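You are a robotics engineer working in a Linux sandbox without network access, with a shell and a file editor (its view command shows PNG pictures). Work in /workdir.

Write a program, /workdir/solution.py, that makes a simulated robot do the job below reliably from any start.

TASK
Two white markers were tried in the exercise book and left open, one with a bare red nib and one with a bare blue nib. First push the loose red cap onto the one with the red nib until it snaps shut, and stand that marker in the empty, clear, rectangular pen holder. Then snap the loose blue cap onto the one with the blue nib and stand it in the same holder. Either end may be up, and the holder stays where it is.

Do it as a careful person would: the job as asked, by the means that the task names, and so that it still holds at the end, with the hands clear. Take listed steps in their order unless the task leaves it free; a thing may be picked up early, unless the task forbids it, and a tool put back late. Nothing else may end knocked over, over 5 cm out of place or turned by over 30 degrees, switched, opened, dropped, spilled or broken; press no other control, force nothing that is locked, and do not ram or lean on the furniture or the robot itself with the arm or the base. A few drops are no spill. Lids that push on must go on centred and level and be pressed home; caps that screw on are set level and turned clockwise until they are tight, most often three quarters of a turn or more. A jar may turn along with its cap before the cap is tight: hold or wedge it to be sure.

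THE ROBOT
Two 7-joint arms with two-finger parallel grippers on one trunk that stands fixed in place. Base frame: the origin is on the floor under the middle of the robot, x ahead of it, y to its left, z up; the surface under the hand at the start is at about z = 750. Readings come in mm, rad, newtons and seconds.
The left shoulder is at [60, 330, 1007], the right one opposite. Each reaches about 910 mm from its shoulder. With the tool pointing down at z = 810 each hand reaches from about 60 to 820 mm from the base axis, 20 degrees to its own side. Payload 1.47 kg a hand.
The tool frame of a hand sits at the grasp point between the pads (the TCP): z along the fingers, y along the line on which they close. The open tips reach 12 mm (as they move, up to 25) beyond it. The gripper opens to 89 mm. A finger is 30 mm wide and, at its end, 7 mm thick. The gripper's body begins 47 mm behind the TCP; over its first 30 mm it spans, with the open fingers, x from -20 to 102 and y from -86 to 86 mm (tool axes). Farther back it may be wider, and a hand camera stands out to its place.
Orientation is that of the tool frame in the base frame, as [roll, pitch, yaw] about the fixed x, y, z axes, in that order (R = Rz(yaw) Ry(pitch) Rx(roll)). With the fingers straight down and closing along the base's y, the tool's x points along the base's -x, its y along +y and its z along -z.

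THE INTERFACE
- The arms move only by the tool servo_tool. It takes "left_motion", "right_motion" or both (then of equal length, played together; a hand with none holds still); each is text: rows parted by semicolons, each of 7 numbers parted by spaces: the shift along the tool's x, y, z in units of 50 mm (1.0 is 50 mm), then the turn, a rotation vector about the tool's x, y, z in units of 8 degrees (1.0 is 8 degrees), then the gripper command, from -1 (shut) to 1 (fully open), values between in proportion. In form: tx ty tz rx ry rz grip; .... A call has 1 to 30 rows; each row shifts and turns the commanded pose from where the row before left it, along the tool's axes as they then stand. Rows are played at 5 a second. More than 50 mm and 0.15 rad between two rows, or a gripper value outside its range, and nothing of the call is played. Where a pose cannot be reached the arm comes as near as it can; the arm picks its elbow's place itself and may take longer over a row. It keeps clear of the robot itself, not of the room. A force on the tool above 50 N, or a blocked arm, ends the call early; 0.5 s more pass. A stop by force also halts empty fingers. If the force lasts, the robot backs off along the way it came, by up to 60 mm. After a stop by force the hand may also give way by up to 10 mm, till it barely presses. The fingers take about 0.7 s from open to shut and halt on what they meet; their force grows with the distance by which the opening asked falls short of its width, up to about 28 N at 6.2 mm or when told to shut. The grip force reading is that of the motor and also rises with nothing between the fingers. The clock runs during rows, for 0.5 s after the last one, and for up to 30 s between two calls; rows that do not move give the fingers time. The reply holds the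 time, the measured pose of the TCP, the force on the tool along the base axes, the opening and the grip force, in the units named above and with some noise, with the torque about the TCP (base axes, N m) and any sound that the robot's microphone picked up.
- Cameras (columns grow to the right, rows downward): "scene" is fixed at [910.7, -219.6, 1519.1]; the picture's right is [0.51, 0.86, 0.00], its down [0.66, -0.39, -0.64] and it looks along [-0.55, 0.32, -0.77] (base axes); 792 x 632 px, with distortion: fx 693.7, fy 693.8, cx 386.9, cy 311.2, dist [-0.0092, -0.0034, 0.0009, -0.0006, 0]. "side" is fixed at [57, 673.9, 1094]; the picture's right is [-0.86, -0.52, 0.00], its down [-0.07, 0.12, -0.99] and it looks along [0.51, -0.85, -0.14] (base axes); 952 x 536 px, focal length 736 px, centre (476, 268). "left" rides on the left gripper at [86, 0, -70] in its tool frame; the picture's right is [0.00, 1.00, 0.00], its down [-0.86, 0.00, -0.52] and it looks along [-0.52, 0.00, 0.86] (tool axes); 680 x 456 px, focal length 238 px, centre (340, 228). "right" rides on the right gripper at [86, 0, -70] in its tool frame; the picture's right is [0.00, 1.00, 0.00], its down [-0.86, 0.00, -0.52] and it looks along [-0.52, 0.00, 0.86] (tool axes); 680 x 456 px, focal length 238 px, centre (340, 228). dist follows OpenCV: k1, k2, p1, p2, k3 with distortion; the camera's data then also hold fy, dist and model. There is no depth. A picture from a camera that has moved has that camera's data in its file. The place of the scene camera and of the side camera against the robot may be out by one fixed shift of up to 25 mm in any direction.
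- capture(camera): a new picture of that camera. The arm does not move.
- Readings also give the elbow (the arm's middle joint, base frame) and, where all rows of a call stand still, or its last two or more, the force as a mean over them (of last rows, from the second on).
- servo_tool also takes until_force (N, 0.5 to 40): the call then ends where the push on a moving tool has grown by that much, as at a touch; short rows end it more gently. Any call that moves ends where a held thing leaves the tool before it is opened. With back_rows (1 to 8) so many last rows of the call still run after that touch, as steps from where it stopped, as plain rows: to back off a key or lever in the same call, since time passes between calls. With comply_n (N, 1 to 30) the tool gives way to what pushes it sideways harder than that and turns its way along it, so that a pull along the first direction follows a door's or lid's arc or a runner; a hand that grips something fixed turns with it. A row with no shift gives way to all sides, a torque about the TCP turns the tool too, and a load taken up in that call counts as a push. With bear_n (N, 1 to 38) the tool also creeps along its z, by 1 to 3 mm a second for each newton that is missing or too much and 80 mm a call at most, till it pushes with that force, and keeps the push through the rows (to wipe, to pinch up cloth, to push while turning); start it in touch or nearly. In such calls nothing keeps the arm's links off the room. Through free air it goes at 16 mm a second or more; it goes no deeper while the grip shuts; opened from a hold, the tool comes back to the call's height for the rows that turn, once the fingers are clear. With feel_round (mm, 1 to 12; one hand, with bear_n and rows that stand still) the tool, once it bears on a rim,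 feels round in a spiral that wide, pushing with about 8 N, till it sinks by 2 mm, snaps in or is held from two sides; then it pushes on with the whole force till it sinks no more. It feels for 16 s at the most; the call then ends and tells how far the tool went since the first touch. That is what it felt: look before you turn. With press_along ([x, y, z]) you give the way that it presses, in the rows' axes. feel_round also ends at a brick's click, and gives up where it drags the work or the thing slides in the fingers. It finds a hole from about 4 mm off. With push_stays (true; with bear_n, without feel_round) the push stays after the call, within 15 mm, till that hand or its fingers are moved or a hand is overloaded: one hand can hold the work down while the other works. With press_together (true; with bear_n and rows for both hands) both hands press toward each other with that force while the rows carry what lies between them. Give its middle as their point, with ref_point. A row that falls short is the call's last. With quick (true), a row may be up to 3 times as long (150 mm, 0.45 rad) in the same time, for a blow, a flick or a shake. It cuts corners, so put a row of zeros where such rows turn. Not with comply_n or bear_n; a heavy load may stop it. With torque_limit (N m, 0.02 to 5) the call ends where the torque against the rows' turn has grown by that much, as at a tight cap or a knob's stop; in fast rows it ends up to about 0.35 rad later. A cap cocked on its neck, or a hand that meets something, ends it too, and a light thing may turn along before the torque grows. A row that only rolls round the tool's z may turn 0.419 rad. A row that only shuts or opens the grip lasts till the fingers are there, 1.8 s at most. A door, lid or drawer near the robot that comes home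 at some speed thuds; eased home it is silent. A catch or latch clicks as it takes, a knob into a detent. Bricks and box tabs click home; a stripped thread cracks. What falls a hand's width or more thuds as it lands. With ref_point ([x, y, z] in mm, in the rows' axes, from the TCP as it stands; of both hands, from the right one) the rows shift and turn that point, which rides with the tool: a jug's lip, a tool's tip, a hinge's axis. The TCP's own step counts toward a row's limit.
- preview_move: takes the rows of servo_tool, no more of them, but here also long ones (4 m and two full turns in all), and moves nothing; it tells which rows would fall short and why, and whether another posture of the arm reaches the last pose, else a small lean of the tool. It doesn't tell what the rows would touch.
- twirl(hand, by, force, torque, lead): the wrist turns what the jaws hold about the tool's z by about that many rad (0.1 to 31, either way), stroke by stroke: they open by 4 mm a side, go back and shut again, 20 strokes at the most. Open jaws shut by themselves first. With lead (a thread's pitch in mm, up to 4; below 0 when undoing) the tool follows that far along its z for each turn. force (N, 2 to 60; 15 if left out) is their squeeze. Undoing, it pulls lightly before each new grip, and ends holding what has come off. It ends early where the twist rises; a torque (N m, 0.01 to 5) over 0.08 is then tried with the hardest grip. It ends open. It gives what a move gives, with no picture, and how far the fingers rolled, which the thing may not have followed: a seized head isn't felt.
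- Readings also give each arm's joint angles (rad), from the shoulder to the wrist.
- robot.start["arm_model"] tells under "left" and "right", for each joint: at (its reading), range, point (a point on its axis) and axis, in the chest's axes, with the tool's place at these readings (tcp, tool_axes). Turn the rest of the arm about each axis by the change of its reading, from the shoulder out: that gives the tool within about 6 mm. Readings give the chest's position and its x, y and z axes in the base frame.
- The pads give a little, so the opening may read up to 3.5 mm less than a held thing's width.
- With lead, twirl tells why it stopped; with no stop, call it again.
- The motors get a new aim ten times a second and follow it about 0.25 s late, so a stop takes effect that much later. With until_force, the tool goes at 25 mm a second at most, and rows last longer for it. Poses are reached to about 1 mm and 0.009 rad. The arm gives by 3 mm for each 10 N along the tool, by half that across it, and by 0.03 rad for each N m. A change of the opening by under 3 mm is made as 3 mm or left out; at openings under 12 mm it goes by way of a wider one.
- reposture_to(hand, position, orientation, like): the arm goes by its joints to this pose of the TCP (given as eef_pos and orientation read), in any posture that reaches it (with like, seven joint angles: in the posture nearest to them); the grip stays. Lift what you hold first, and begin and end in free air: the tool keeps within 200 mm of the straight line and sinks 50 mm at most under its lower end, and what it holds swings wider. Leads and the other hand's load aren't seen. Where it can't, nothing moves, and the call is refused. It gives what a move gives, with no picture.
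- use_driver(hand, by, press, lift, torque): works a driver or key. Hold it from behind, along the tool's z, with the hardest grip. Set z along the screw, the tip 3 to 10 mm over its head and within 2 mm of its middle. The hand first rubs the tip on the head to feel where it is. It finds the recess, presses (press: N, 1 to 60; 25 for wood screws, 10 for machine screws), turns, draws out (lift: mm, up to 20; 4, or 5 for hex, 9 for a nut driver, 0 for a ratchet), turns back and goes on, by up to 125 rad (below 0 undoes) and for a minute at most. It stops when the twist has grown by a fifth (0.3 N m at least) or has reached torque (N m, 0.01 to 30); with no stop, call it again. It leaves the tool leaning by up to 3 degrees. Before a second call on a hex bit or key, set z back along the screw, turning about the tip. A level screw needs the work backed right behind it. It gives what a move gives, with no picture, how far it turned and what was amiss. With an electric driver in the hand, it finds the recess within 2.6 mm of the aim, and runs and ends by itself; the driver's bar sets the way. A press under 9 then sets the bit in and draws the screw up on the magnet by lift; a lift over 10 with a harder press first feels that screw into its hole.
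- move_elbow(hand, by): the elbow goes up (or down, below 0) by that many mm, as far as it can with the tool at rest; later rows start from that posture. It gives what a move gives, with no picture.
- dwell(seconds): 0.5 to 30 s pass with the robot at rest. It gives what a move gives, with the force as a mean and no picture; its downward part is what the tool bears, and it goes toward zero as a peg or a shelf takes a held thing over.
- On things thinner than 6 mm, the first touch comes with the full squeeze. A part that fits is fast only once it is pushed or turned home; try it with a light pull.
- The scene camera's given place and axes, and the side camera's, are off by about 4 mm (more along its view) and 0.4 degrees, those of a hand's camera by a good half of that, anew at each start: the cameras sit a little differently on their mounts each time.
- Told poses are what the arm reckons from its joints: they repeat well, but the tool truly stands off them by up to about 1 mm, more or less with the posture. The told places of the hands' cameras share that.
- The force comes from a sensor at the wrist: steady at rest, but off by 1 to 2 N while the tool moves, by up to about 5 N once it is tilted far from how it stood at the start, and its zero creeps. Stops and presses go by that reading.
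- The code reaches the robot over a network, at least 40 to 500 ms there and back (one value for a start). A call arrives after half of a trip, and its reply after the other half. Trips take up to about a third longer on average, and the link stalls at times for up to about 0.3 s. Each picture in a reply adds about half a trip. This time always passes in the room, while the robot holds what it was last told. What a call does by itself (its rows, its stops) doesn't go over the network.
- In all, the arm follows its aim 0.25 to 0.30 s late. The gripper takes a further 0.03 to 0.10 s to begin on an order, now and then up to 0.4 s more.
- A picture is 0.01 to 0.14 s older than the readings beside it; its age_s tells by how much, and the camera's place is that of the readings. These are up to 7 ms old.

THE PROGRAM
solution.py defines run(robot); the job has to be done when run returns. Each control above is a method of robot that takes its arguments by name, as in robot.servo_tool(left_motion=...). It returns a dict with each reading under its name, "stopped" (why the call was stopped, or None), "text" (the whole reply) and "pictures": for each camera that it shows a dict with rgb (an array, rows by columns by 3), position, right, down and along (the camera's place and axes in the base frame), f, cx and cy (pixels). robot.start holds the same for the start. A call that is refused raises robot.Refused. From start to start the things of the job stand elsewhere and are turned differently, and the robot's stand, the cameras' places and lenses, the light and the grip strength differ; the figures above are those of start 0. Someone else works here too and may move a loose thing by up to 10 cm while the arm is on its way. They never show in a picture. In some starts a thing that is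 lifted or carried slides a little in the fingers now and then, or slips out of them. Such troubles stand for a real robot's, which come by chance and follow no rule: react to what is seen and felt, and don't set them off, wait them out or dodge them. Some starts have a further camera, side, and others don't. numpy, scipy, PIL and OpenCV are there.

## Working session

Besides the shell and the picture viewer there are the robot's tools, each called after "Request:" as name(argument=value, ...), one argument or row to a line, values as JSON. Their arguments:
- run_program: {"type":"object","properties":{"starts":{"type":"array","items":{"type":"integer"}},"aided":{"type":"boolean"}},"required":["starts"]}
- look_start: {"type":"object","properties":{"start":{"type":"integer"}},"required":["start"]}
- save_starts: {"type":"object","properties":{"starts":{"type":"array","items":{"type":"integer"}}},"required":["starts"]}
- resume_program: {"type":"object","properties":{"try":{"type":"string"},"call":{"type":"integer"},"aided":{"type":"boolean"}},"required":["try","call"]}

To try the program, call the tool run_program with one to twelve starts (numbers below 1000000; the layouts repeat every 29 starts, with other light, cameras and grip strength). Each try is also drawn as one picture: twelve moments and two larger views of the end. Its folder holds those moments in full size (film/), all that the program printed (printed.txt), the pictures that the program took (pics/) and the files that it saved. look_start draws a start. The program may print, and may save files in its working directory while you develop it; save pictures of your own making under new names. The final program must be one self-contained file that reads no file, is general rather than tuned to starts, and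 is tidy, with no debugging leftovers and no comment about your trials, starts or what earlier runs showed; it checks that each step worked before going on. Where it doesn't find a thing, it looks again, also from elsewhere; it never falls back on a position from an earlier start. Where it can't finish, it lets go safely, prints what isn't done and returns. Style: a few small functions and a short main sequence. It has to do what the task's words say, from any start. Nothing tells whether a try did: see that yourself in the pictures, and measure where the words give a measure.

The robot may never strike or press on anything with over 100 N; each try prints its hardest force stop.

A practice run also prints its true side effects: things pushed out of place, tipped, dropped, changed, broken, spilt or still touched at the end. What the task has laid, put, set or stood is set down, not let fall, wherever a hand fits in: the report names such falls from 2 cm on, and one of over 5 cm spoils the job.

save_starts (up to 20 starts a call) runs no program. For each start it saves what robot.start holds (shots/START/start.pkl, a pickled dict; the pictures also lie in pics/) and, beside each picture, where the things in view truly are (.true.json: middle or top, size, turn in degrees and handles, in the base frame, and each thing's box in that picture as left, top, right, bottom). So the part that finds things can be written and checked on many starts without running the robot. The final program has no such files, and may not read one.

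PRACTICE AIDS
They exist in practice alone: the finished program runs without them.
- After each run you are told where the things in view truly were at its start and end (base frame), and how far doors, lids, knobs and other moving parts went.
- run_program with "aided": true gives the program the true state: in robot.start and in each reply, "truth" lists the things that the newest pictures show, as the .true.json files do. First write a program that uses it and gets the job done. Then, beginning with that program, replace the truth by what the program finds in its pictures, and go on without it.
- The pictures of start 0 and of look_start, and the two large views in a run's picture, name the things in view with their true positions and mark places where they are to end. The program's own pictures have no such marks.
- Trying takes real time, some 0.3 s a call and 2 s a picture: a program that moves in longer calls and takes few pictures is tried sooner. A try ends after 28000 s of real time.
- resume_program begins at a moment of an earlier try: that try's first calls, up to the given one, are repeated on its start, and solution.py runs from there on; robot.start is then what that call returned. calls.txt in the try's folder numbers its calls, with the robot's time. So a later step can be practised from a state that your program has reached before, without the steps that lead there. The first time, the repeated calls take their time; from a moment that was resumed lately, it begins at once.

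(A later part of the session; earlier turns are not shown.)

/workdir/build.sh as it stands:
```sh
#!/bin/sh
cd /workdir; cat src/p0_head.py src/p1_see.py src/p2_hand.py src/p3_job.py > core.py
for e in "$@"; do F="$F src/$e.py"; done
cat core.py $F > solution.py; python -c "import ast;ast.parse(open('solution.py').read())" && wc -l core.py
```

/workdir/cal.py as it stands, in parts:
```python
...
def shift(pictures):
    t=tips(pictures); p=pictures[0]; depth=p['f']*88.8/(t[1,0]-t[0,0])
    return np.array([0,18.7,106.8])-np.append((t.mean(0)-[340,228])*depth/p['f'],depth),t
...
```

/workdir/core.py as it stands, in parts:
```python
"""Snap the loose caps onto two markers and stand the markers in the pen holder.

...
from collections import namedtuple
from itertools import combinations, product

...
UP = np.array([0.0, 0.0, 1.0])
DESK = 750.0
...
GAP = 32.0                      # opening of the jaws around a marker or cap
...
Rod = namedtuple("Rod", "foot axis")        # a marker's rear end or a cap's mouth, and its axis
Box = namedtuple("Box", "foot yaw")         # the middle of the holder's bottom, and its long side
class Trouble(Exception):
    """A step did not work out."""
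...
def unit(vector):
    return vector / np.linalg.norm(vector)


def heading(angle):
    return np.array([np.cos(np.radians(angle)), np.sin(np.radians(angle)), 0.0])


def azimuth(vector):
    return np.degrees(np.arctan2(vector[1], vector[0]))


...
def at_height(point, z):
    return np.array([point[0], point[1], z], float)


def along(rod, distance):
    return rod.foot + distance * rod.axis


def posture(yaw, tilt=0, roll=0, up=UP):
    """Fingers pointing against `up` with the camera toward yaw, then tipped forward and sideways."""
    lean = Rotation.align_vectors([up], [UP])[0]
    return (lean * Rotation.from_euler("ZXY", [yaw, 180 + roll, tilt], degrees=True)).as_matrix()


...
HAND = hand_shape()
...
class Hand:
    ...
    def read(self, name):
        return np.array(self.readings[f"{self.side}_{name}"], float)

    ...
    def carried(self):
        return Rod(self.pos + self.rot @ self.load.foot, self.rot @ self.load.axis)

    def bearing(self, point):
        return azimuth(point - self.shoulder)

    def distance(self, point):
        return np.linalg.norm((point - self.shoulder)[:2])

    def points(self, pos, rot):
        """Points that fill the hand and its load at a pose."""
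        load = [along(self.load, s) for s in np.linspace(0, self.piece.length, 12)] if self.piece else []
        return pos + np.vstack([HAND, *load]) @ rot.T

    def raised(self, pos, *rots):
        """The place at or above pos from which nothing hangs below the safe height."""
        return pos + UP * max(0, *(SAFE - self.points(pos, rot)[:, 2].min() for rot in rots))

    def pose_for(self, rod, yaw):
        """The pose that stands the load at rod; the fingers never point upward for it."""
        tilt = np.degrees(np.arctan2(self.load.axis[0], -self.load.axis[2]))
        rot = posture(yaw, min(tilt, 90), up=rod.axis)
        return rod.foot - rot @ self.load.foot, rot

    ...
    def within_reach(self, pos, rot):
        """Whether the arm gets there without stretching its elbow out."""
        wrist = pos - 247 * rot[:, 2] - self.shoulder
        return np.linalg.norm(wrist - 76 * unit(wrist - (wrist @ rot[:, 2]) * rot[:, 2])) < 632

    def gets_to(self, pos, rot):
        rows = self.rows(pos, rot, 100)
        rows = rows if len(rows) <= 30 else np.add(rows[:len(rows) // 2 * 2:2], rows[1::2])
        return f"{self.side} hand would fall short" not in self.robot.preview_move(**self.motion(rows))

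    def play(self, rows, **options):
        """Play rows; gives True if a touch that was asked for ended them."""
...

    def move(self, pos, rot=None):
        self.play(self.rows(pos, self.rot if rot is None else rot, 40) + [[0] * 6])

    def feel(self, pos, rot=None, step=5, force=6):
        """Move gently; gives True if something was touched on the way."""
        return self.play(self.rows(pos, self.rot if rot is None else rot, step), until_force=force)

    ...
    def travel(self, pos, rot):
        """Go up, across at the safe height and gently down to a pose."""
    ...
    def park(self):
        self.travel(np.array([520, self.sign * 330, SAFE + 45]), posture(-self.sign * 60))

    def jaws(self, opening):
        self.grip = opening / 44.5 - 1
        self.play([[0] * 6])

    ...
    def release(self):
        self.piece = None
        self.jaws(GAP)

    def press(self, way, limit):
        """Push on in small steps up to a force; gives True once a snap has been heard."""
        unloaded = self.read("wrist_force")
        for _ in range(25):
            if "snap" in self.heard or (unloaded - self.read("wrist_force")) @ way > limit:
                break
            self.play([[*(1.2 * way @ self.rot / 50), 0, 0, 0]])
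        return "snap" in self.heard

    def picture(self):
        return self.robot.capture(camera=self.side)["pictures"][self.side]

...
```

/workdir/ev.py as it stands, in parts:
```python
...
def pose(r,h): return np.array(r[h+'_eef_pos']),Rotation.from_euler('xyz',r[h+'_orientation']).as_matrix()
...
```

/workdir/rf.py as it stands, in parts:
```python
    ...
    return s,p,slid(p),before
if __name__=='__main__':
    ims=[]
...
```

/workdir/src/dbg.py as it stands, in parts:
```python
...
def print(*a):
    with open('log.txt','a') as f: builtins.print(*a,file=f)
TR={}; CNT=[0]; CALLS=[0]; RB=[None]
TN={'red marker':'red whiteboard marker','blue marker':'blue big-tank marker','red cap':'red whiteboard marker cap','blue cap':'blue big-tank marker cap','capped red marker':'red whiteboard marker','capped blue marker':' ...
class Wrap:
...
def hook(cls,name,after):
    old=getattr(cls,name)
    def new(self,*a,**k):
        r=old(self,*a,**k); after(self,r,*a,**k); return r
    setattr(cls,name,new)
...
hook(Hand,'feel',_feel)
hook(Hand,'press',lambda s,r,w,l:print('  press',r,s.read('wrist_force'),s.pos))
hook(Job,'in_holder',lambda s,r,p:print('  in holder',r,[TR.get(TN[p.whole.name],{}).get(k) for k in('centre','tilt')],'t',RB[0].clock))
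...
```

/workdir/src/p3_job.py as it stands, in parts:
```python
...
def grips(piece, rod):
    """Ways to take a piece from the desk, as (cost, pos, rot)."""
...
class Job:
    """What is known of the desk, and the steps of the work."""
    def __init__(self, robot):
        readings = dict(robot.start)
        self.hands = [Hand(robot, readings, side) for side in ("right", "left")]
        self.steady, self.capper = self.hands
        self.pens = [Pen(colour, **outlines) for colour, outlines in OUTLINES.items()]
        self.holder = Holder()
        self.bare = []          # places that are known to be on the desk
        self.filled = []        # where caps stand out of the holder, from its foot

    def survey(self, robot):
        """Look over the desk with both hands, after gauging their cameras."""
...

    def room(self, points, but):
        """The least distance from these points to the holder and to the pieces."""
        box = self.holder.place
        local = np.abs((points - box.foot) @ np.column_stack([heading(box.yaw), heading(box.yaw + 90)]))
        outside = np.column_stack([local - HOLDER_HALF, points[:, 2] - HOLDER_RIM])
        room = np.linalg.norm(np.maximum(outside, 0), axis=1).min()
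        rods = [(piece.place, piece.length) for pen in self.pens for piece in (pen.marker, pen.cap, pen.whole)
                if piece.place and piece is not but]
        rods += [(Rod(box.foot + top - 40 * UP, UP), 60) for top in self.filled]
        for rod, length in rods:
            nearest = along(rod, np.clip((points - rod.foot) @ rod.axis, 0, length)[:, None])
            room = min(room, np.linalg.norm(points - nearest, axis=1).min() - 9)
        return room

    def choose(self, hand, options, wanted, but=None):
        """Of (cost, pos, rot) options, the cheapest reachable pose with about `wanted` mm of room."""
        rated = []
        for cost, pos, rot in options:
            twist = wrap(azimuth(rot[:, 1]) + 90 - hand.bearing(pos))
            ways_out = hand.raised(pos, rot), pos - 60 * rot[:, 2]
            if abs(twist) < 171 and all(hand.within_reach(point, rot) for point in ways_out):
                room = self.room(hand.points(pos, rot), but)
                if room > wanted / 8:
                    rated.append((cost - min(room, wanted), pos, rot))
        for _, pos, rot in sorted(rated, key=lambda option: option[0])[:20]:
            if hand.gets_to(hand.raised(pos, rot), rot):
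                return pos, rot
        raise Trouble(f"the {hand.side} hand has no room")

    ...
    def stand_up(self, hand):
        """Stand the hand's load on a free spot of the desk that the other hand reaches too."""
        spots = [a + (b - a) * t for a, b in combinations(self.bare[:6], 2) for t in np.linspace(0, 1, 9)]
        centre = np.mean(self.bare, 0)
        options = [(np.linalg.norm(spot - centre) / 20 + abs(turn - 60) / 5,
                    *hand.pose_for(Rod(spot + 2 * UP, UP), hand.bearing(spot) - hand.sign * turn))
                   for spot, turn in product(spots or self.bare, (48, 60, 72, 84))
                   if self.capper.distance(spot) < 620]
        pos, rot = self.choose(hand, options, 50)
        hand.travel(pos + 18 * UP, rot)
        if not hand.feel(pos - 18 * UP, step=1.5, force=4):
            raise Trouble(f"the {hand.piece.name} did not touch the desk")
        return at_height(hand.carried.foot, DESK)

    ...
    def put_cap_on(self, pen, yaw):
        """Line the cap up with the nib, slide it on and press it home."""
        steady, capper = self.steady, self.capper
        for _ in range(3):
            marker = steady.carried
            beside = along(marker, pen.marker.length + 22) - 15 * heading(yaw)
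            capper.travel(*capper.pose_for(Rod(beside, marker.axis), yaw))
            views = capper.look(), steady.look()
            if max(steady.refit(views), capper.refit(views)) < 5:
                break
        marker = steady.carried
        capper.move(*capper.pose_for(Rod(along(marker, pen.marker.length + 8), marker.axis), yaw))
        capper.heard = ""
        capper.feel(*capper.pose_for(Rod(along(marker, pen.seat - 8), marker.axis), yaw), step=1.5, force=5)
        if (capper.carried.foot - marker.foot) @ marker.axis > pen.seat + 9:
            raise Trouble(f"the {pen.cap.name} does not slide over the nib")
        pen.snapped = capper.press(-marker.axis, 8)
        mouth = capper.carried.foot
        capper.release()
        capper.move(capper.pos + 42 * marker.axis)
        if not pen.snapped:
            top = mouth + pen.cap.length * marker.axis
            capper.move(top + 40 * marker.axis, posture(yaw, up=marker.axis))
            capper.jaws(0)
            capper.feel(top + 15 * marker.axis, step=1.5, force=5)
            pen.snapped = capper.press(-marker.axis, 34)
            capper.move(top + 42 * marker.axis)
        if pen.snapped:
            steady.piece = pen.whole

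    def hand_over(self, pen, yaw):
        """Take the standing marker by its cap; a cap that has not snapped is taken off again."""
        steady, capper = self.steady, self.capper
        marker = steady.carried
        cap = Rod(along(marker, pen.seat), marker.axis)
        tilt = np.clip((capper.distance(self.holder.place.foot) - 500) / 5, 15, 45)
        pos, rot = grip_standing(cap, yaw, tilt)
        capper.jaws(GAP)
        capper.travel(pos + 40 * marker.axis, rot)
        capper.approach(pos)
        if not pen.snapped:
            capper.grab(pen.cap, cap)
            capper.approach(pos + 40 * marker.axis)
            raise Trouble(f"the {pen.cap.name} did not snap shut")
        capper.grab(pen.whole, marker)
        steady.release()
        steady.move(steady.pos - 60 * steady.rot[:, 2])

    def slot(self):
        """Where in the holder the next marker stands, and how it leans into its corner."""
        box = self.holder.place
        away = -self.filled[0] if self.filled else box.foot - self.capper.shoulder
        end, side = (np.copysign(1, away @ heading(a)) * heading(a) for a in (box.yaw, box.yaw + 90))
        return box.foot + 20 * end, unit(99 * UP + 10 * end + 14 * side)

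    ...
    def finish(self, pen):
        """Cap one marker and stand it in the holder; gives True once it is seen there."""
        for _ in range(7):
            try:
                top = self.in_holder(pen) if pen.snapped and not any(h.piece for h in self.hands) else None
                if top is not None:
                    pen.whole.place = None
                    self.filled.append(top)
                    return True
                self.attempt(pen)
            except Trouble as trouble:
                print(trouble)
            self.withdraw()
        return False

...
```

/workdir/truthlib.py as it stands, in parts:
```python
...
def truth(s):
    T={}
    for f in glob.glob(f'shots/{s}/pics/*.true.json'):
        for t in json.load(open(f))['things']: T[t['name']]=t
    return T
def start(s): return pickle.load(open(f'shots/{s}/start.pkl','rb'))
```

```bash
cd /workdir && python - <<'E'
p=open('src/p2_hand.py').read()
old=p[p.index('    def press(self, way, limit):'):p.index('    def picture(self):')]
p=p.replace(old,'''    def press(self, way):
        """Push on in small steps, giving way sideways, until a snap is heard; then back off."""
        unloaded, gone = self.read("wrist_force"), 0
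        with suppress(Trouble):     # the jolt of the snap may trip the force stop
            while "snap" not in self.heard and gone < 25:
                force = self.read("wrist_force") - unloaded
                if -force @ way > 44:
                    break
                gone += 0.9
                self.shift(0.9 * way + 0.12 * (force - (force @ way) * way))
        self.shift(-(gone + 15) * way)

''')
p=p.replace('''    def move(self, pos, rot=None):''','''    def shift(self, step):
        self.play([[*(step @ self.rot / 50), 0, 0, 0]])

    def move(self, pos, rot=None):''')
p=p.replace('''        """Points that fill the hand and its load at a pose."""
        load = [along(self.load, s) for s in np.linspace(0, self.piece.length, 12)] if self.piece else []
        return pos + np.vstack([HAND, *load]) @ rot.T
''','''        """Points that fill the hand, its load and the underside of the forearm at a pose."""
        load = [along(self.load, s) for s in np.linspace(0, self.piece.length, 12)] if self.piece else []
        wrist = pos - 247 * rot[:, 2]
        arm, across = Rod(wrist, unit(self.shoulder - wrist)), heading(self.bearing(wrist) + 90)
        forearm = [along(arm, s) + side * across - 55 * UP for s in range(0, 330, 30) for side in (-50, 0, 50)]
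        return np.vstack([pos + np.vstack([HAND, *load]) @ rot.T, forearm])
''')
open('src/p2_hand.py','w').write(p)
p=open('src/p0_head.py').read()
p=p.replace("from itertools","from contextlib import suppress\nfrom itertools")
open('src/p0_head.py','w').write(p)
p=open('src/p3_job.py').read()
old=p[p.index('        capper.heard = ""'):p.index('    def hand_over(')]
p=p.replace(old,'''        capper.heard = ""
        capper.feel(*capper.pose_for(Rod(along(marker, pen.seat - 8), marker.axis), yaw), step=1.5, force=8)
        if (capper.carried.foot - marker.foot) @ marker.axis > pen.seat + 9:
            raise Trouble(f"the {pen.cap.name} does not slide over the nib")
        top = along(capper.carried, pen.cap.length)
        capper.release()
        capper.move(capper.pos + 42 * marker.axis)
        if "snap" not in capper.heard:
            capper.move(top + 40 * marker.axis, posture(yaw, up=marker.axis))
            capper.jaws(0)
            capper.feel(top + 15 * marker.axis, step=1.5, force=5)
            capper.press(-marker.axis)
        if "snap" in capper.heard:
            pen.snapped, steady.piece = True, pen.whole

''')
p=p.replace('''                if room > wanted / 8:
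                    rated.append((cost - min(room, wanted), pos, rot))
        for _, pos, rot in sorted(rated, key=lambda option: option[0])[:20]:
            if hand.gets_to(hand.raised(pos, rot), rot):
                return pos, rot
''','''                tried = sum(np.linalg.norm(pos - p) < 30 and np.linalg.norm(rot - r) < 0.2 for p, r in self.chosen)
                if room > wanted / 8:
                    rated.append((cost + 5 * tried - min(room, wanted), pos, rot))
        for _, pos, rot in sorted(rated, key=lambda option: option[0])[:20]:
            if hand.gets_to(hand.raised(pos, rot), rot):
                self.chosen.append((pos, rot))
                return pos, rot
''')
p=p.replace('''        self.filled = []        # where caps stand out of the holder, from its foot
''','''        self.filled = []        # where caps stand out of the holder, from its foot
        self.chosen = []        # poses that were tried for the pen in hand
''')
p=p.replace('''        for _ in range(7):
            try:
                top''','''        self.chosen = []
        for _ in range(7):
            try:
                top''')
open('src/p3_job.py','w').write(p)
p=open('src/dbg.py').read()
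p=p.replace("hook(Hand,'press',lambda s,r,w,l:print('  press',r,s.read('wrist_force'),s.pos))","""FS=[]
hook(Hand,'shift',lambda s,r,w:FS.append(s.read('wrist_force')))
def _pr(s,r,w): print('  press','snap' in s.heard,len(FS),*FS[-4:],s.pos); FS.clear()
hook(Hand,'press',_pr)""")
open('src/dbg.py','w').write(p)
E
./build.sh dbg
cat truthlib.py | head -30
cat > off.py <<'E'
import sys,numpy as np
from core import *
from truthlib import truth,start
np.set_printoptions(precision=0,suppress=True,linewidth=200)
class Fake:
    def __init__(s,n): s.start=start(n)
    def preview_move(s,**k): return {}
def setup(n):
    j=Job(Fake(n)); T=truth(n); T0=truth(0)
    h=T['pen holder']; j.holder.place=Box(at_height(h['centre'],DESK),h['yaw'])
    off=np.subtract(T['blue big-tank marker']['centre'],T0['blue big-tank marker']['centre'])
    for pen,nm,a in zip(j.pens,('red whiteboard marker','blue big-tank marker'),(172,87)):
        pen.marker.place=Rod(T0[nm]['centre']+off-pen.marker.length/2*heading(a),heading(a))
        pen.cap.place=Rod(at_height(T0[nm+' cap']['centre']+off,DESK),UP)
        j.bare+=[at_height(pen.marker.place.foot,DESK),pen.cap.place.foot]
    return j
class Stop(Exception): pass
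def take(j,hand,piece):
    pos,rot=j.choose(hand,grips(piece,piece.place),14,piece); r=j.room(hand.points(pos,rot),piece); rod=piece.place
    hand.load=Rod((rod.foot-pos)@rot*(1,0,1),unit(rod.axis@rot*(1,0,1))); hand.piece=piece; piece.place=None; j.bare.append(at_height(rod.foot,DESK))
    return r
if __name__=='__main__':
  for n in range(29):
    j=setup(n); out=[]
    for pen in j.pens:
        j.chosen=[]
        try:
            a=take(j,j.steady,pen.marker); b=take(j,j.capper,pen.cap)
            def tr(*a): raise Stop
            j.steady.travel=tr
            try: j.stand_up(j.steady)
            except Stop: pass
            pos,rot=j.chosen[-1]; spot=pos+rot@j.steady.load.foot; yaw=azimuth(rot[:,1])+90
            cp=j.capper.pose_for(Rod(spot+pen.seat*UP,UP),yaw-120)
            out.append('%3.0f %3.0f | %s turn %3.0f room %3.0f capper %3.0f'%(a,b,spot[:2],yaw-j.steady.bearing(spot),j.room(j.steady.points(pos,rot),None),j.room(j.capper.points(*cp),None)))
        except Trouble as t: out.append(str(t))
        j.steady.piece=j.capper.piece=None
        foot,lean=j.slot(); j.filled.append(foot+135*lean-j.holder.place.foot)
    print(n,j.holder.place.foot[:2],'   ||  '.join(out))
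E
python off.py
```

```text
779 core.py
import json,glob,pickle
def truth(s):
    T={}
    for f in glob.glob(f'shots/{s}/pics/*.true.json'):
        for t in json.load(open(f))['things']: T[t['name']]=t
    return T
def start(s): return pickle.load(open(f'shots/{s}/start.pkl','rb'))
0 [581.  85.]  46  19 | [560.   9.] turn  60 room  40 capper  38   ||   37  23 | [525.  -6.] turn  60 room  55 capper  39
1 [568. 103.]  46  17 | [510.   9.] turn  60 room  51 capper  51   ||   80  28 | [510.   9.] turn  60 room  50 capper  38
2 [503. -11.]  46  40 | [480. -80.] turn  48 room  17 capper  31   ||   13  17 | [ 480. -118.] turn  48 room  46 capper   9
3 [657.  85.]  46   6 | [570.  39.] turn  60 room  28 capper  52   ||   89  28 | [530. -30.] turn  60 room 101 capper  89
4 [548.  -2.]  46  22 | [480. -80.] turn  60 room  19 capper  44   ||   21  24 | [ 480. -118.] turn  60 room  76 capper  40
5 [611.  17.]  46  15 | [540. -51.] turn  72 room  34 capper  42   ||   79  29 | [480. -80.] turn  60 room  92 capper  80
6 [525. -70.]  12  96 | [460. -97.] turn  60 room  17 capper  34   ||   16 103 | [ 445. -139.] turn  60 room  51 capper  48
7 [511.   5.]  46  88 | [650. 150.] turn  60 room  50 capper 123   ||   16  16 | [650. 150.] turn  60 room  57 capper 107
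8 [499.  57.]  46  80 | [615.  68.] turn  72 room  39 capper  57   ||   12  23 | [480. -55.] turn  60 room  49 capper  16
9 [624.  35.]  46  14 | [530. -30.] turn  60 room  19 capper  53   ||   42  27 | [530. -68.] turn  60 room  69 capper  60
10 [496.  15.]  46  57 | [525. -56.] turn  72 room  30 capper  38   ||   19  15 | [ 480. -105.] turn  60 room  50 capper  51
11 [499. 278.]  46  17 | [510.   9.] turn  60 room  52 capper 125   ||  124  16 | [510.   9.] turn  60 room 219 capper 177
12 [616.  78.]  46  15 | [530.   7.] turn  84 room  31 capper  50   ||   56  21 | [530. -30.] turn  60 room  72 capper  64
13 [458.  61.]  46  96 | [620.  68.] turn  60 room  49 capper  95   ||   50  16 | [530. -30.] turn  60 room  52 capper  51
14 [472. -34.]  46  96 | [620.  92.] turn  60 room  49 capper 107   ||   15  22 | [620.  92.] turn  60 room  55 capper  91
15 [430.  86.]  46  96 | [560.   9.] turn  60 room  49 capper  95   ||   13  15 | [560.   9.] turn  60 room  80 capper  89
16 [564. -83.] the right hand has no room   ||    4 123 | [ 480. -105.] turn  60 room  10 capper  16
17 [352.  -3.]  46  96 | [565.  18.] turn  60 room  74 capper 162   ||   26  32 | [510. -41.] turn  60 room  80 capper  89
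18 [672. 238.]  46  20 | [620.  68.] turn  60 room  48 capper 109   ||  124  68 | [530. -30.] turn  60 room 240 capper 199
19 [682. -80.]  27  96 | [530. -30.] turn  60 room  19 capper  98   ||   39 145 | [530. -30.] turn  48 room  51 capper  89
20 [510. 220.]  46  19 | [570.  68.] turn  60 room  54 capper 112   ||  124  20 | [540. -15.] turn  60 room 190 capper 157
21 [558. -26.]  46  58 | [430. -30.] turn  60 room  19 capper  68   ||   41  88 | [460. -97.] turn  60 room  56 capper  48
22 [407.  37.]  46  96 | [560.   9.] turn  60 room  49 capper  93   ||   19  42 | [560.   9.] turn  60 room  74 capper  80
23 [672.  41.]  46  42 | [575.  -6.] turn  60 room  30 capper  56   ||   68  69 | [575.  -6.] turn  60 room  51 capper  44
24 [638.   1.]  46  34 | [525. -56.] turn  72 room  30 capper  63   ||   75  67 | [525. -56.] turn  60 room  53 capper  52
25 [452.   4.]  46  95 | [610.  62.] turn  60 room  48 capper 103   ||   16  16 | [ 480. -105.] turn  60 room  56 capper  32
26 [463.  28.]  46  96 | [620.  92.] turn  60 room  49 capper 107   ||   52  24 | [570. -11.] turn  72 room  48 capper  58
27 [372.  20.]  46  96 | [565.  18.] turn  60 room  73 capper 125   ||   17  17 | [510. -41.] turn  60 room  78 capper  77
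28 [422.  11.]  46  96 | [610.  62.] turn  60 room  61 capper 126   ||   17  15 | [525. -56.] turn  60 room  52 capper  61
```

```bash
cd /workdir && cat > src/x_reach.py <<'E'

def run(robot):
    j=Job(robot); h=j.steady
    for hand in j.hands: hand.park()
    h.jaws(GAP)
    with open('log.txt','w') as f:
        for spot in ([440,-80],[440,20],[490,0],[490,80],[560,40],[600,140]):
            spot=np.array(spot+[845.]); line=[]
            for turn in (-12,0,12,24,36,48,60,84,96,108):
                rot=posture(h.bearing(spot)+turn,90); pos=h.raised(spot-18*rot[:,2],rot)
                line.append('%d:%s%s'%(turn,'R' if h.within_reach(pos,rot) else 'r','G' if h.gets_to(pos,rot) else 'g'))
            print(spot,*line,file=f)
        for spot,turn in (([490,0],36),([490,0],24),([490,0],12),([440,-80],36),([440,-80],24)):
            spot=np.array(spot+[845.]); rot=posture(h.bearing(spot)+turn,90); pos=h.raised(spot-18*rot[:,2],rot)
            try:
                h.travel(pos,rot); print(spot,turn,np.round(h.pos-pos,1),np.round(h.read('joint angles'),2),h.read('elbow'),file=f)
                h.park(); print('   parked',np.round(h.read('joint angles'),2),file=f)
            except Trouble as t: print(t,file=f)
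E
./build.sh x_reach; cat kin.py | head -50
```

```text
779 core.py
from explib import *; from truthlib import *
M=start(0)['arm_model']
def fk(h,q):
    m=M[h]; R=np.eye(3); t=np.zeros(3); P=[];A=[]
    for a0,a,p,ax in zip(m['at'],q,m['point'],m['axis']):
        p=np.array(p);ax=unit(ax); P.append(R@p+t);A.append(R@ax)
        Q=Rot.from_rotvec(ax*(a-a0)).as_matrix(); t=R@(p-Q@p)+t; R=R@Q
    return R@np.array(m['tcp'])+t+[0,0,1007],R@np.array(m['tool_axes']).T,np.array(P)+[0,0,1007],np.array(A)
def ik(h,q,p,R,n=60):
    q=np.array(q,float)
    for i in range(n):
        t,Q,P,A=fk(h,q); e=np.r_[(p-t)/300,Rot.from_matrix(R@Q.T).as_rotvec()]
        if np.linalg.norm(e)<1e-4: break
        e*=min(1,0.1/np.linalg.norm(e))
        J=np.vstack([np.cross(A,t-P).T/300,A.T]); q+=J.T@np.linalg.solve(J@J.T+1e-4*np.eye(6),e)
    return q,np.linalg.norm(e)
def ori(yaw,tilt): return down(yaw)@Rot.from_rotvec([0,np.radians(tilt),0]).as_matrix()
if __name__=='__main__':
    print(fk('right',[0.962, 0.305, -0.717, 2.641, 2.382, 1.518, -2.82])[:2]); print(ori(60,90))
    for yaw in (30,60,90,110):
      for tilt in (45,70,90,105):
        q=[1.091, 0.253, -0.878, 2.032, 0.241, 0.965, -1.48]
        for s in np.linspace(0,1,20):
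            q,e=ik('right',q,np.array([540,-200,900])*(1-s)+s*np.array([520,-30,930.]),ori(90+(yaw-90)*s,tilt*s))
        print(yaw,tilt,q,'%.3f'%e,fk('right',q)[2][[3,4]].round().ravel())
```

Request:
run_program(
  starts=[16],
)

```text
start 16: the program ran to its end; ended at 80 s after 83 calls; force stops 0; side effects: none; picture: runs/015_start16/film.png
truly, at the start (base frame, mm): red whiteboard marker middle [570.0, -191.0, 758.0], turned 117.0 degrees; pen holder middle [564.0, -83.0, 801.0], turned 32.0 degrees; blue big-tank marker middle [483.0, -120.0, 759.0], turned 86.0 degrees; blue big-tank marker cap middle [480.0, 119.0, 769.0], turned -90.0 degrees; red whiteboard marker cap middle [600.0, 150.0, 768.0], turned -90.0 degrees
truly, at the end (base frame, mm): red whiteboard marker middle [570.0, -191.0, 758.0], turned 117.0 degrees; pen holder middle [564.0, -83.0, 801.0], turned 32.0 degrees; blue big-tank marker middle [483.0, -120.0, 759.0], turned 86.0 degrees; red whiteboard marker cap middle [600.0, 150.0, 768.0], turned -90.0 degrees; scale tare key middle [723.0, 285.0, 766.0], slid to -0.0 (shut 0.0, open 2.0); blue big-tank marker cap middle [480.0, 119.0, 769.0], turned -90.0 degrees; scale power key middle [738.0, 396.0, 766.0], slid to -0.0 (shut 0.0, open 2.0); right desk drawer middle [579.0, -220.0, 652.0], slid to 0.0 (shut 0.0, open 320.0); charging pad middle [700.0, -535.0, 754.0], turned -90.0 degrees; desk scale middle [806.0, 329.0, 759.0], turned -98.0 degrees; left desk drawer middle [579.0, 500.0, 652.0], slid to 0.0 (shut 0.0, open 320.0); exercise book's right page middle [807.0, -90.0, 754.0], its own corners [[694.0, -35.0, 752.0], [711.0, -171.0, 754.0], [920.0, -145.0, 753.0], [902.0, -8.0, 752.0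]], 100% lying open; exercise book middle [807.0, -91.0, 752.0], turned -83.0 degrees; charging pad lead middle [800.0, -579.0, 752.0]; exercise book's left page middle [789.0, 49.0, 754.0], its own corners [[677.0, 104.0, 753.0], [694.0, -33.0, 752.0], [902.0, -6.0, 752.0], [885.0, 130.0, 756.0]], 100% lying open; exercise book cover middle [790.0, 47.0, 752.0], turned to 0.0 degrees (shut 180.0, open 0.0)
truly, parts that move: right desk drawer slides from 0 (shut) to 320 (open) mm: 0 at the start, 0 to 0 on the way, 0 at the end; scale tare key slides from 0 (shut) to 2 (open) mm: -0 at the start, -0 to -0 on the way, -0 at the end; scale power key slides from 0 (shut) to 2 (open) mm: -0 at the start, -0 to -0 on the way, -0 at the end; left desk drawer slides from 0 (shut) to 320 (open) mm: 0 at the start, 0 to 0 on the way, 0 at the end; exercise book cover turns from 180 (shut) to 0 (open) degrees: 0 at the start, 0 to 0 on the way, 0 at the end
```

```bash
cd /workdir && cat runs/015_start16/log.txt
```

```text
[440. -80. 845.] -12:RG 0:RG 12:RG 24:RG 36:RG 48:RG 60:RG 84:RG 96:RG 108:RG
[440.  20. 845.] -12:RG 0:RG 12:RG 24:RG 36:RG 48:RG 60:RG 84:RG 96:RG 108:RG
[490.   0. 845.] -12:RG 0:RG 12:RG 24:RG 36:RG 48:RG 60:RG 84:RG 96:RG 108:RG
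[490.  80. 845.] -12:RG 0:RG 12:RG 24:RG 36:RG 48:RG 60:RG 84:RG 96:RG 108:rg
[560.  40. 845.] -12:RG 0:RG 12:RG 24:RG 36:RG 48:RG 60:RG 84:RG 96:rG 108:rg
[600. 140. 845.] -12:RG 0:RG 12:RG 24:RG 36:RG 48:RG 60:RG 84:rg 96:rg 108:rg
[490.   0. 845.] 36 [ 0.5 -0.   0. ] [ 1.04  0.17 -0.79  2.48  2.1   1.39 -2.62] [ 135.1 -276.1 1290.2]
   parked [ 0.56 -0.03 -0.55  2.09 -0.02  1.07 -1.03]
[490.   0. 845.] 24 [1.2 0.1 0.2] [ 1.42  0.05 -1.05  2.58  2.39  1.2  -2.76] [ 110.9 -297.  1297.9]
   parked [ 0.59 -0.03 -0.58  2.09 -0.02  1.08 -1.03]
[490.   0. 845.] 12 [-1.   0.4 -1.9] [ 2.33 -1.83 -1.62  2.7  -0.02 -1.03 -1.83] [ 293.1 -498.   929.2]
   parked [ 0.57 -0.02 -0.56  2.08 -0.02  1.08 -1.04]
[440. -80. 845.] 36 [ 1.   0.8 -1. ] [ 1.59 -0.94 -1.45  2.69  1.7   0.52 -2.89] [ 117.1 -563.  1183.9]
   parked [ 0.55 -0.02 -0.54  2.09 -0.02  1.08 -1.03]
[440. -80. 845.] 24 [-0.9  0.5 -0.5] [ 1.75 -1.93 -1.58  2.96  0.44 -0.64 -2.18] [ 160.  -590.9  903.9]
   parked [ 0.52 -0.02 -0.52  2.09 -0.01  1.08 -1.04]
```

```bash
cd /workdir && python - <<'E'
p=open('src/p2_hand.py').read()
p=p.replace('''        """Whether the arm gets there without stretching its elbow out."""
        wrist = pos - 247 * rot[:, 2] - self.shoulder
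        return np.linalg.norm(wrist - 76 * unit(wrist - (wrist @ rot[:, 2]) * rot[:, 2])) < 632''','''        """Whether the arm gets there with its elbow neither folded up nor stretched out."""
        wrist = pos - 247 * rot[:, 2] - self.shoulder
        return 250 < np.linalg.norm(wrist - 76 * unit(wrist - (wrist @ rot[:, 2]) * rot[:, 2])) < 632''')
open('src/p2_hand.py','w').write(p)
p=open('src/p3_job.py').read()
old=p[p.index("        options = [(np.linalg.norm(spot - centre)"):p.index("        pos, rot = self.choose(hand, options, 50)")]
p=p.replace(old,'''        options = [(np.linalg.norm(spot - centre) / 20 + abs(turn - 60) / 5 - min(self.room([spot + 120 * UP]), 60) / 2,
                    *hand.pose_for(Rod(spot + 2 * UP, UP), hand.bearing(spot) - hand.sign * turn))
                   for spot, turn in product(spots or self.bare, range(24, 85, 12))
                   if self.capper.distance(spot) < 620]
''')
p=p.replace("def room(self, points, but):","def room(self, points, but=None):")
p=p.replace("        box = self.holder.place\n        local = np.abs((points","        box, points = self.holder.place, np.asarray(points)\n        local = np.abs((points")
open('src/p3_job.py','w').write(p)
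E
./build.sh dbg; python off.py; python - <<'E'
import numpy as np
from core import *
sh=np.array([60,-330,1007.])
for s,t in (([490,0],36),([490,0],24),([490,0],12),([440,-80],36),([440,-80],48),([440,-80],60)):
    s=np.array(s+[845.]); rot=posture(azimuth(s-sh)+t,90)
    for z in (845,967):
        w=at_height(s,z)-265*rot[:,2]-sh; print(s,t,z,round(np.linalg.norm(w-76*unit(w-(w@rot[:,2])*rot[:,2]))),end=' | ')
    print()
E
```

```text
779 core.py
0 [581.  85.]  46  19 | [560.   9.] turn  60 room  40 capper  38   ||   37  23 | [525.  -6.] turn  60 room  55 capper  39
1 [568. 103.]  46  17 | [510.   9.] turn  60 room  51 capper  51   ||   80  28 | [510.   9.] turn  60 room  50 capper  38
2 [503. -11.]  46  40 | [605.  56.] turn  72 room  18 capper  55   ||   13  17 | [ 480. -118.] turn  48 room  46 capper   9
3 [657.  85.]  46   6 | [530.   7.] turn  24 room  38 capper  88   ||   89  28 | [530. -30.] turn  60 room 101 capper  89
4 [548.  -2.]  46  22 | [480. -80.] turn  60 room  19 capper  44   ||   21  24 | [ 480. -118.] turn  60 room  76 capper  40
5 [611.  17.]  46  15 | [540. -51.] turn  72 room  34 capper  42   ||   79  29 | [480. -80.] turn  60 room  92 capper  80
6 [525. -70.]  12  96 | [430.  82.] turn  24 room  28 capper  79   ||   16 103 | [ 445. -139.] turn  60 room  51 capper  48
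7 [511.   5.]  46  88 | [650. 150.] turn  60 room  50 capper 123   ||   16  16 | [650. 150.] turn  60 room  57 capper 107
8 [499.  57.]  46  80 | [615.  68.] turn  72 room  39 capper  57   ||   12  23 | [480. -55.] turn  60 room  49 capper  16
9 [624.  35.]  46  14 | [530.   7.] turn  24 room  38 capper  50   ||   42  27 | [530. -68.] turn  60 room  69 capper  60
10 [496.  15.]  46  57 | [525. -56.] turn  72 room  30 capper  38   ||   19  15 | [ 480. -105.] turn  60 room  50 capper  51
11 [499. 278.]  46  17 | [510.   9.] turn  60 room  52 capper 125   ||  124  16 | [490.  35.] turn  60 room 190 capper 148
12 [616.  78.]  46  15 | [530.   7.] turn  24 room  38 capper  52   ||   56  21 | [530. -30.] turn  60 room  72 capper  64
13 [458.  61.]  46  96 | [620.  68.] turn  60 room  49 capper  95   ||   50  16 | [530. -30.] turn  60 room  52 capper  51
14 [472. -34.]  46  96 | [620.  92.] turn  60 room  49 capper 107   ||   15  22 | [620.  92.] turn  60 room  55 capper  91
15 [430.  86.]  46  96 | [560.   9.] turn  60 room  49 capper  95   ||   13  15 | [540.  35.] turn  60 room  52 capper  61
16 [564. -83.]  14  96 | [480.  44.] turn  24 room  24 capper  98   ||    4 123 | [480. 119.] turn  24 room  48 capper 129
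17 [352.  -3.]  46  96 | [565.  18.] turn  60 room  74 capper 162   ||   26  32 | [510. -41.] turn  60 room  80 capper  89
18 [672. 238.]  46  20 | [620.  68.] turn  60 room  48 capper 109   ||  124  68 | [530. -30.] turn  60 room 240 capper 199
19 [682. -80.]  27  96 | [530.   7.] turn  24 room  38 capper 107   ||   39 145 | [530. -30.] turn  48 room  51 capper  89
20 [510. 220.]  46  19 | [570.  68.] turn  60 room  54 capper 112   ||  124  20 | [540. -15.] turn  60 room 190 capper 157
21 [558. -26.]  46  58 | [430. -30.] turn  60 room  19 capper  68   ||   41  88 | [460. -97.] turn  60 room  56 capper  48
22 [407.  37.]  46  96 | [560.   9.] turn  60 room  49 capper  93   ||   19  42 | [560.   9.] turn  60 room  74 capper  80
23 [672.  41.]  46  42 | [575.  -6.] turn  60 room  30 capper  56   ||   68  69 | [575.  -6.] turn  60 room  51 capper  44
24 [638.   1.]  46  34 | [525. -56.] turn  72 room  30 capper  63   ||   75  67 | [525. -56.] turn  60 room  53 capper  52
25 [452.   4.]  46  95 | [610.  62.] turn  60 room  48 capper 103   ||   16  16 | [ 480. -105.] turn  60 room  56 capper  32
26 [463.  28.]  46  96 | [620.  92.] turn  60 room  49 capper 107   ||   52  24 | [570. -11.] turn  72 room  48 capper  58
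27 [372.  20.]  46  96 | [565.  18.] turn  60 room  73 capper 125   ||   17  17 | [510. -41.] turn  60 room  78 capper  77
28 [422.  11.]  46  96 | [610.  62.] turn  60 room  61 capper 126   ||   17  15 | [525. -56.] turn  60 room  52 capper  61
[490.   0. 845.] 36 845 331 | [490.   0. 845.] 36 967 300 | 
[490.   0. 845.] 24 845 303 | [490.   0. 845.] 24 967 274 | 
[490.   0. 845.] 12 845 292 | [490.   0. 845.] 12 967 269 | 
[440. -80. 845.] 36 845 258 | [440. -80. 845.] 36 967 220 | 
[440. -80. 845.] 48 845 301 | [440. -80. 845.] 48 967 267 | 
[440. -80. 845.] 60 845 352 | [440. -80. 845.] 60 967 322 | 
```

```bash
cd /workdir && python - <<'E'
p=open('src/p2_hand.py').read()
p=p.replace('''with its elbow neither folded up nor stretched out."""''','''without stretching its elbow out."""''').replace("return 250 < np.linalg.norm(wrist","return np.linalg.norm(wrist")
open('src/p2_hand.py','w').write(p)
p=open('src/p3_job.py').read()
old=p[p.index("        options = [(np.linalg.norm(spot - centre)"):p.index("        pos, rot = self.choose(hand, options, 50)")]
p=p.replace(old,'''        options = []
        for spot, turn in product(spots or self.bare, range(24, 85, 12)):
            pos, rot = hand.pose_for(Rod(spot + 2 * UP, UP), hand.bearing(spot) - hand.sign * turn)
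            cost = np.linalg.norm(spot - centre) / 20 + abs(turn - 60) / 4 - min(self.room([spot + 120 * UP]), 60) / 2
            if self.capper.distance(spot) < 620 and hand.distance(pos - 247 * rot[:, 2]) > 325:
                options.append((cost, pos, rot))
''')
open('src/p3_job.py','w').write(p)
E
./build.sh dbg; python off.py | awk '{print}' | grep -E '^(2|3|6|9|12|16|19|21) '
```

```text
781 core.py
2 [503. -11.]  46  40 | [605.  56.] turn  72 room  18 capper  55   ||   13  17 | [ 480. -118.] turn  60 room  43 capper   6
3 [657.  85.]  46   6 | [530.   7.] turn  24 room  38 capper  88   ||   89  28 | [530. -30.] turn  60 room 101 capper  89
6 [525. -70.]  12  96 | [430.  82.] turn  24 room  28 capper  79   ||   16 103 | [ 445. -139.] turn  60 room  51 capper  48
9 [624.  35.]  46  14 | [530.   7.] turn  24 room  38 capper  50   ||   42  27 | [530. -68.] turn  60 room  69 capper  60
12 [616.  78.]  46  15 | [530.   7.] turn  24 room  38 capper  52   ||   56  21 | [530. -30.] turn  60 room  72 capper  64
16 [564. -83.]  14  96 | [480.  44.] turn  24 room  24 capper  98   ||    4 123 | [480. 119.] turn  24 room  48 capper 129
19 [682. -80.]  27  96 | [530.   7.] turn  24 room  38 capper 107   ||   39 145 | [530. -68.] turn  60 room  48 capper  80
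21 [558. -26.]  46  58 | [430. -30.] turn  60 room  19 capper  68   ||   41  88 | [460. -97.] turn  60 room  56 capper  48
```

Request:
run_program(
  starts=[6,16,24,18],
  aided=true,
)

```text
start 6: the program ran to its end; ended at 325 s after 170 calls; force stops 0; side effects: none; picture: runs/016_start6/film.png
truly, at the start (base frame, mm): red whiteboard marker middle [520.0, -191.0, 758.0], turned 117.0 degrees; pen holder middle [525.0, -70.0, 801.0], turned 126.0 degrees; blue big-tank marker middle [433.0, -120.0, 759.0], turned 86.0 degrees; blue big-tank marker cap middle [430.0, 119.0, 769.0], turned -90.0 degrees; red whiteboard marker cap middle [550.0, 150.0, 768.0], turned -90.0 degrees; scale tare key middle [673.0, 285.0, 766.0], slid to -0.0 (shut 0.0, open 2.0)
truly, at the end (base frame, mm): red whiteboard marker middle [524.0, -190.0, 758.0], turned -101.0 degrees; pen holder middle [525.0, -70.0, 801.0], turned 126.0 degrees; blue big-tank marker middle [433.0, -120.0, 759.0], turned 88.0 degrees; scale tare key middle [673.0, 285.0, 766.0], slid to -0.0 (shut 0.0, open 2.0); scale power key middle [688.0, 396.0, 766.0], slid to -0.0 (shut 0.0, open 2.0); blue big-tank marker cap middle [430.0, 119.0, 769.0], turned -90.0 degrees; desk scale middle [756.0, 329.0, 759.0], turned -98.0 degrees; charging pad middle [650.0, -535.0, 754.0], turned -90.0 degrees; red whiteboard marker cap middle [440.0, -31.0, 757.0], turned 84.0 degrees; exercise book's right page middle [757.0, -90.0, 754.0], its own corners [[644.0, -35.0, 752.0], [661.0, -171.0, 754.0], [870.0, -145.0, 753.0], [852.0, -8.0, 752.0]], 100% lying open; exercise book middle [757.0, -91.0, 752.0], turned -83.0 degrees; charging pad lead middle [750.0, -579.0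, 752.0]; game controller middle [862.0, -287.0, 768.0], turned -90.0 degrees; exercise book's left page middle [739.0, 49.0, 754.0], its own corners [[627.0, 104.0, 753.0], [644.0, -33.0, 752.0], [852.0, -6.0, 752.0], [835.0, 130.0, 756.0]], 100% lying open; controller pairing button middle [890.0, -272.0, 786.0], slid to -0.0 (shut 0.0, open 2.0); exercise book cover middle [740.0, 47.0, 752.0], turned to 0.0 degrees (shut 180.0, open 0.0)
truly, parts that move: scale tare key slides from 0 (shut) to 2 (open) mm: -0 at the start, -0 to -0 on the way, -0 at the end; controller pairing button slides from 0 (shut) to 2 (open) mm: -0 at the start, -0 to -0 on the way, -0 at the end; thumb stick turns from 0 (shut) to 20 (open) degrees: 0 at the start, 0 to 0 on the way, 0 at the end; scale power key slides from 0 (shut) to 2 (open) mm: -0 at the start, -0 to -0 on the way, -0 at the end; exercise book cover turns from 180 (shut) to 0 (open) degrees: 0 at the start, 0 to 0 on the way, 0 at the end

start 16: the program ran to its end; ended at 471 s after 217 calls; force stops 0; side effects: none; picture: runs/016_start16/film.png
truly, at the start (base frame, mm): red whiteboard marker middle [570.0, -191.0, 758.0], turned 117.0 degrees; pen holder middle [564.0, -83.0, 801.0], turned 32.0 degrees; blue big-tank marker middle [483.0, -120.0, 759.0], turned 86.0 degrees; blue big-tank marker cap middle [480.0, 119.0, 769.0], turned -90.0 degrees; red whiteboard marker cap middle [600.0, 150.0, 768.0], turned -90.0 degrees
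truly, at the end (base frame, mm): red whiteboard marker middle [595.0, -79.0, 824.0], turned -101.0 degrees; pen holder middle [564.0, -83.0, 801.0], turned 32.0 degrees; blue big-tank marker middle [482.0, -121.0, 759.0], turned 78.0 degrees; red whiteboard marker cap middle [605.0, -83.0, 886.0], turned -121.0 degrees; scale tare key middle [723.0, 285.0, 766.0], slid to -0.0 (shut 0.0, open 2.0); blue big-tank marker cap middle [480.0, 120.0, 769.0], turned -92.0 degrees; scale power key middle [738.0, 396.0, 766.0], slid to -0.0 (shut 0.0, open 2.0); right desk drawer middle [579.0, -220.0, 652.0], slid to 0.0 (shut 0.0, open 320.0); charging pad middle [700.0, -535.0, 754.0], turned -90.0 degrees; desk scale middle [806.0, 329.0, 759.0], turned -98.0 degrees; exercise book's right page middle [807.0, -90.0, 754.0], its own corners [[694.0, -35.0, 752.0], [711.0, -171.0, 754.0], [920.0, -145.0, 753.0], [902.0, -8.0, 752.0]], 100% lying open; exercise book middle [807.0, -91.0, 752.0], turned -83.0 degrees; charging pad lead middle [800.0, -579.0, 752.0]; exercise book's left page middle [789.0, 49.0, 754.0], its own corners [[677.0, 104.0, 753.0], [694.0, -33.0, 752.0], [902.0, -6.0, 752.0], [885.0, 130.0, 756.0]], 100% lying open; exercise book cover middle [790.0, 47.0, 752.0], turned to 0.0 degrees (shut 180.0, open 0.0)
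truly, parts that move: right desk drawer slides from 0 (shut) to 320 (open) mm: 0 at the start, 0 to 0 on the way, 0 at the end; scale tare key slides from 0 (shut) to 2 (open) mm: -0 at the start, -0 to -0 on the way, -0 at the end; scale power key slides from 0 (shut) to 2 (open) mm: -0 at the start, -0 to -0 on the way, -0 at the end; left desk drawer slides from 0 (shut) to 320 (open) mm: 0 at the start, 0 to 0 on the way, 0 at the end; exercise book cover turns from 180 (shut) to 0 (open) degrees: 0 at the start, 0 to 0 on the way, 0 at the end; controller back button slides from 0 (shut) to 2 (open) mm: -0 at the start, -0 to -0 on the way, -0 at the end; controller pairing button slides from 0 (shut) to 2 (open) mm: -0 at the start, -0 to -0 on the way, -0 at the end

start 24: the program ran to its end; ended at 605 s after 335 calls; force stops 0; side effects: none; picture: runs/016_start24/film.png
truly, at the start (base frame, mm): red whiteboard marker middle [570.0, -191.0, 758.0], turned 117.0 degrees; pen holder middle [638.0, 1.0, 801.0], turned 76.0 degrees; blue big-tank marker middle [483.0, -120.0, 759.0], turned 86.0 degrees; blue big-tank marker cap middle [480.0, 119.0, 769.0], turned -90.0 degrees; red whiteboard marker cap middle [600.0, 150.0, 768.0], turned -90.0 degrees
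truly, at the end (base frame, mm): red whiteboard marker middle [645.0, -31.0, 824.0], turned -91.0 degrees; pen holder middle [639.0, 0.0, 801.0], turned 77.0 degrees; blue big-tank marker middle [636.0, 28.0, 814.0], turned -88.0 degrees; scale tare key middle [723.0, 285.0, 766.0], slid to -0.0 (shut 0.0, open 2.0); scale power key middle [738.0, 396.0, 766.0], slid to -0.0 (shut 0.0, open 2.0); blue big-tank marker cap middle [629.0, 34.0, 866.0], turned -147.0 degrees; red whiteboard marker cap middle [652.0, -38.0, 887.0], turned -122.0 degrees; right desk drawer middle [579.0, -220.0, 652.0], slid to 0.0 (shut 0.0, open 320.0); charging pad middle [700.0, -535.0, 754.0], turned -90.0 degrees; desk scale middle [806.0, 329.0, 759.0], turned -98.0 degrees; left desk drawer middle [579.0, 500.0, 652.0], slid to 0.0 (shut 0.0, open 320.0); exercise book's right page middle [807.0, -90.0, 754.0], its own corners [[694.0, -35.0, 752.0], [711.0, -171.0, 754.0], [920.0, -145.0, 753.0], [902.0, -8.0, 752.0]], 100% lying open; charging pad lead middle [800.0, -579.0, 752.0]; exercise book middle [807.0, -91.0, 752.0], turned -83.0 degrees; exercise book's left page middle [789.0, 49.0, 754.0], its own corners [[677.0, 104.0, 753.0], [694.0, -33.0, 752.0], [902.0, -6.0, 752.0], [885.0, 130.0, 756.0]], 100% lying open; exercise book cover middle [790.0, 47.0, 752.0], turned to 0.0 degrees (shut 180.0, open 0.0)
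truly, parts that move: right desk drawer slides from 0 (shut) to 320 (open) mm: 0 at the start, 0 to 0 on the way, 0 at the end; controller back button slides from 0 (shut) to 2 (open) mm: -0 at the start, -0 to -0 on the way, -0 at the end; scale tare key slides from 0 (shut) to 2 (open) mm: -0 at the start, -0 to -0 on the way, -0 at the end; scale power key slides from 0 (shut) to 2 (open) mm: -0 at the start, -0 to -0 on the way, -0 at the end; left desk drawer slides from 0 (shut) to 320 (open) mm: 0 at the start, 0 to 0 on the way, 0 at the end; exercise book cover turns from 180 (shut) to 0 (open) degrees: 0 at the start, 0 to 0 on the way, 0 at the end; controller pairing button slides from 0 (shut) to 2 (open) mm: -0 at the start, -0 to -0 on the way, -0 at the end; thumb stick turns from 0 (shut) to 20 (open) degrees: 0 at the start, 0 to 0 on the way, 0 at the end

start 18: the program ran to its end; ended at 396 s after 209 calls; force stops 0; side effects: none; picture: runs/016_start18/film.png
truly, at the start (base frame, mm): red whiteboard marker middle [620.0, -191.0, 758.0], turned 117.0 degrees; pen holder middle [672.0, 238.0, 801.0], turned -102.0 degrees; blue big-tank marker middle [533.0, -120.0, 759.0], turned 86.0 degrees; blue big-tank marker cap middle [530.0, 119.0, 769.0], turned -90.0 degrees
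truly, at the end (base frame, mm): red whiteboard marker middle [688.0, 262.0, 824.0], turned -66.0 degrees; pen holder middle [671.0, 237.0, 801.0], turned -101.0 degrees; blue big-tank marker middle [656.0, 215.0, 814.0], turned -70.0 degrees; blue big-tank marker cap middle [648.0, 210.0, 865.0], turned -101.0 degrees; red whiteboard marker cap middle [701.0, 267.0, 886.0], turned -141.0 degrees; scale tare key middle [773.0, 285.0, 766.0], slid to -0.0 (shut 0.0, open 2.0); scale power key middle [788.0, 396.0, 766.0], slid to -0.0 (shut 0.0, open 2.0); charging pad middle [750.0, -535.0, 754.0], turned -90.0 degrees; desk scale middle [856.0, 329.0, 759.0], turned -98.0 degrees
truly, parts that move: right desk drawer slides from 0 (shut) to 320 (open) mm: 0 at the start, 0 to 0 on the way, 0 at the end; left desk drawer slides from 0 (shut) to 320 (open) mm: 0 at the start, 0 to 0 on the way, 0 at the end; exercise book cover turns from 180 (shut) to 0 (open) degrees: 0 at the start, 0 to 0 on the way, 0 at the end; scale tare key slides from 0 (shut) to 2 (open) mm: -0 at the start, -0 to -0 on the way, -0 at the end; scale power key slides from 0 (shut) to 2 (open) mm: -0 at the start, -0 to -0 on the way, -0 at the end
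```

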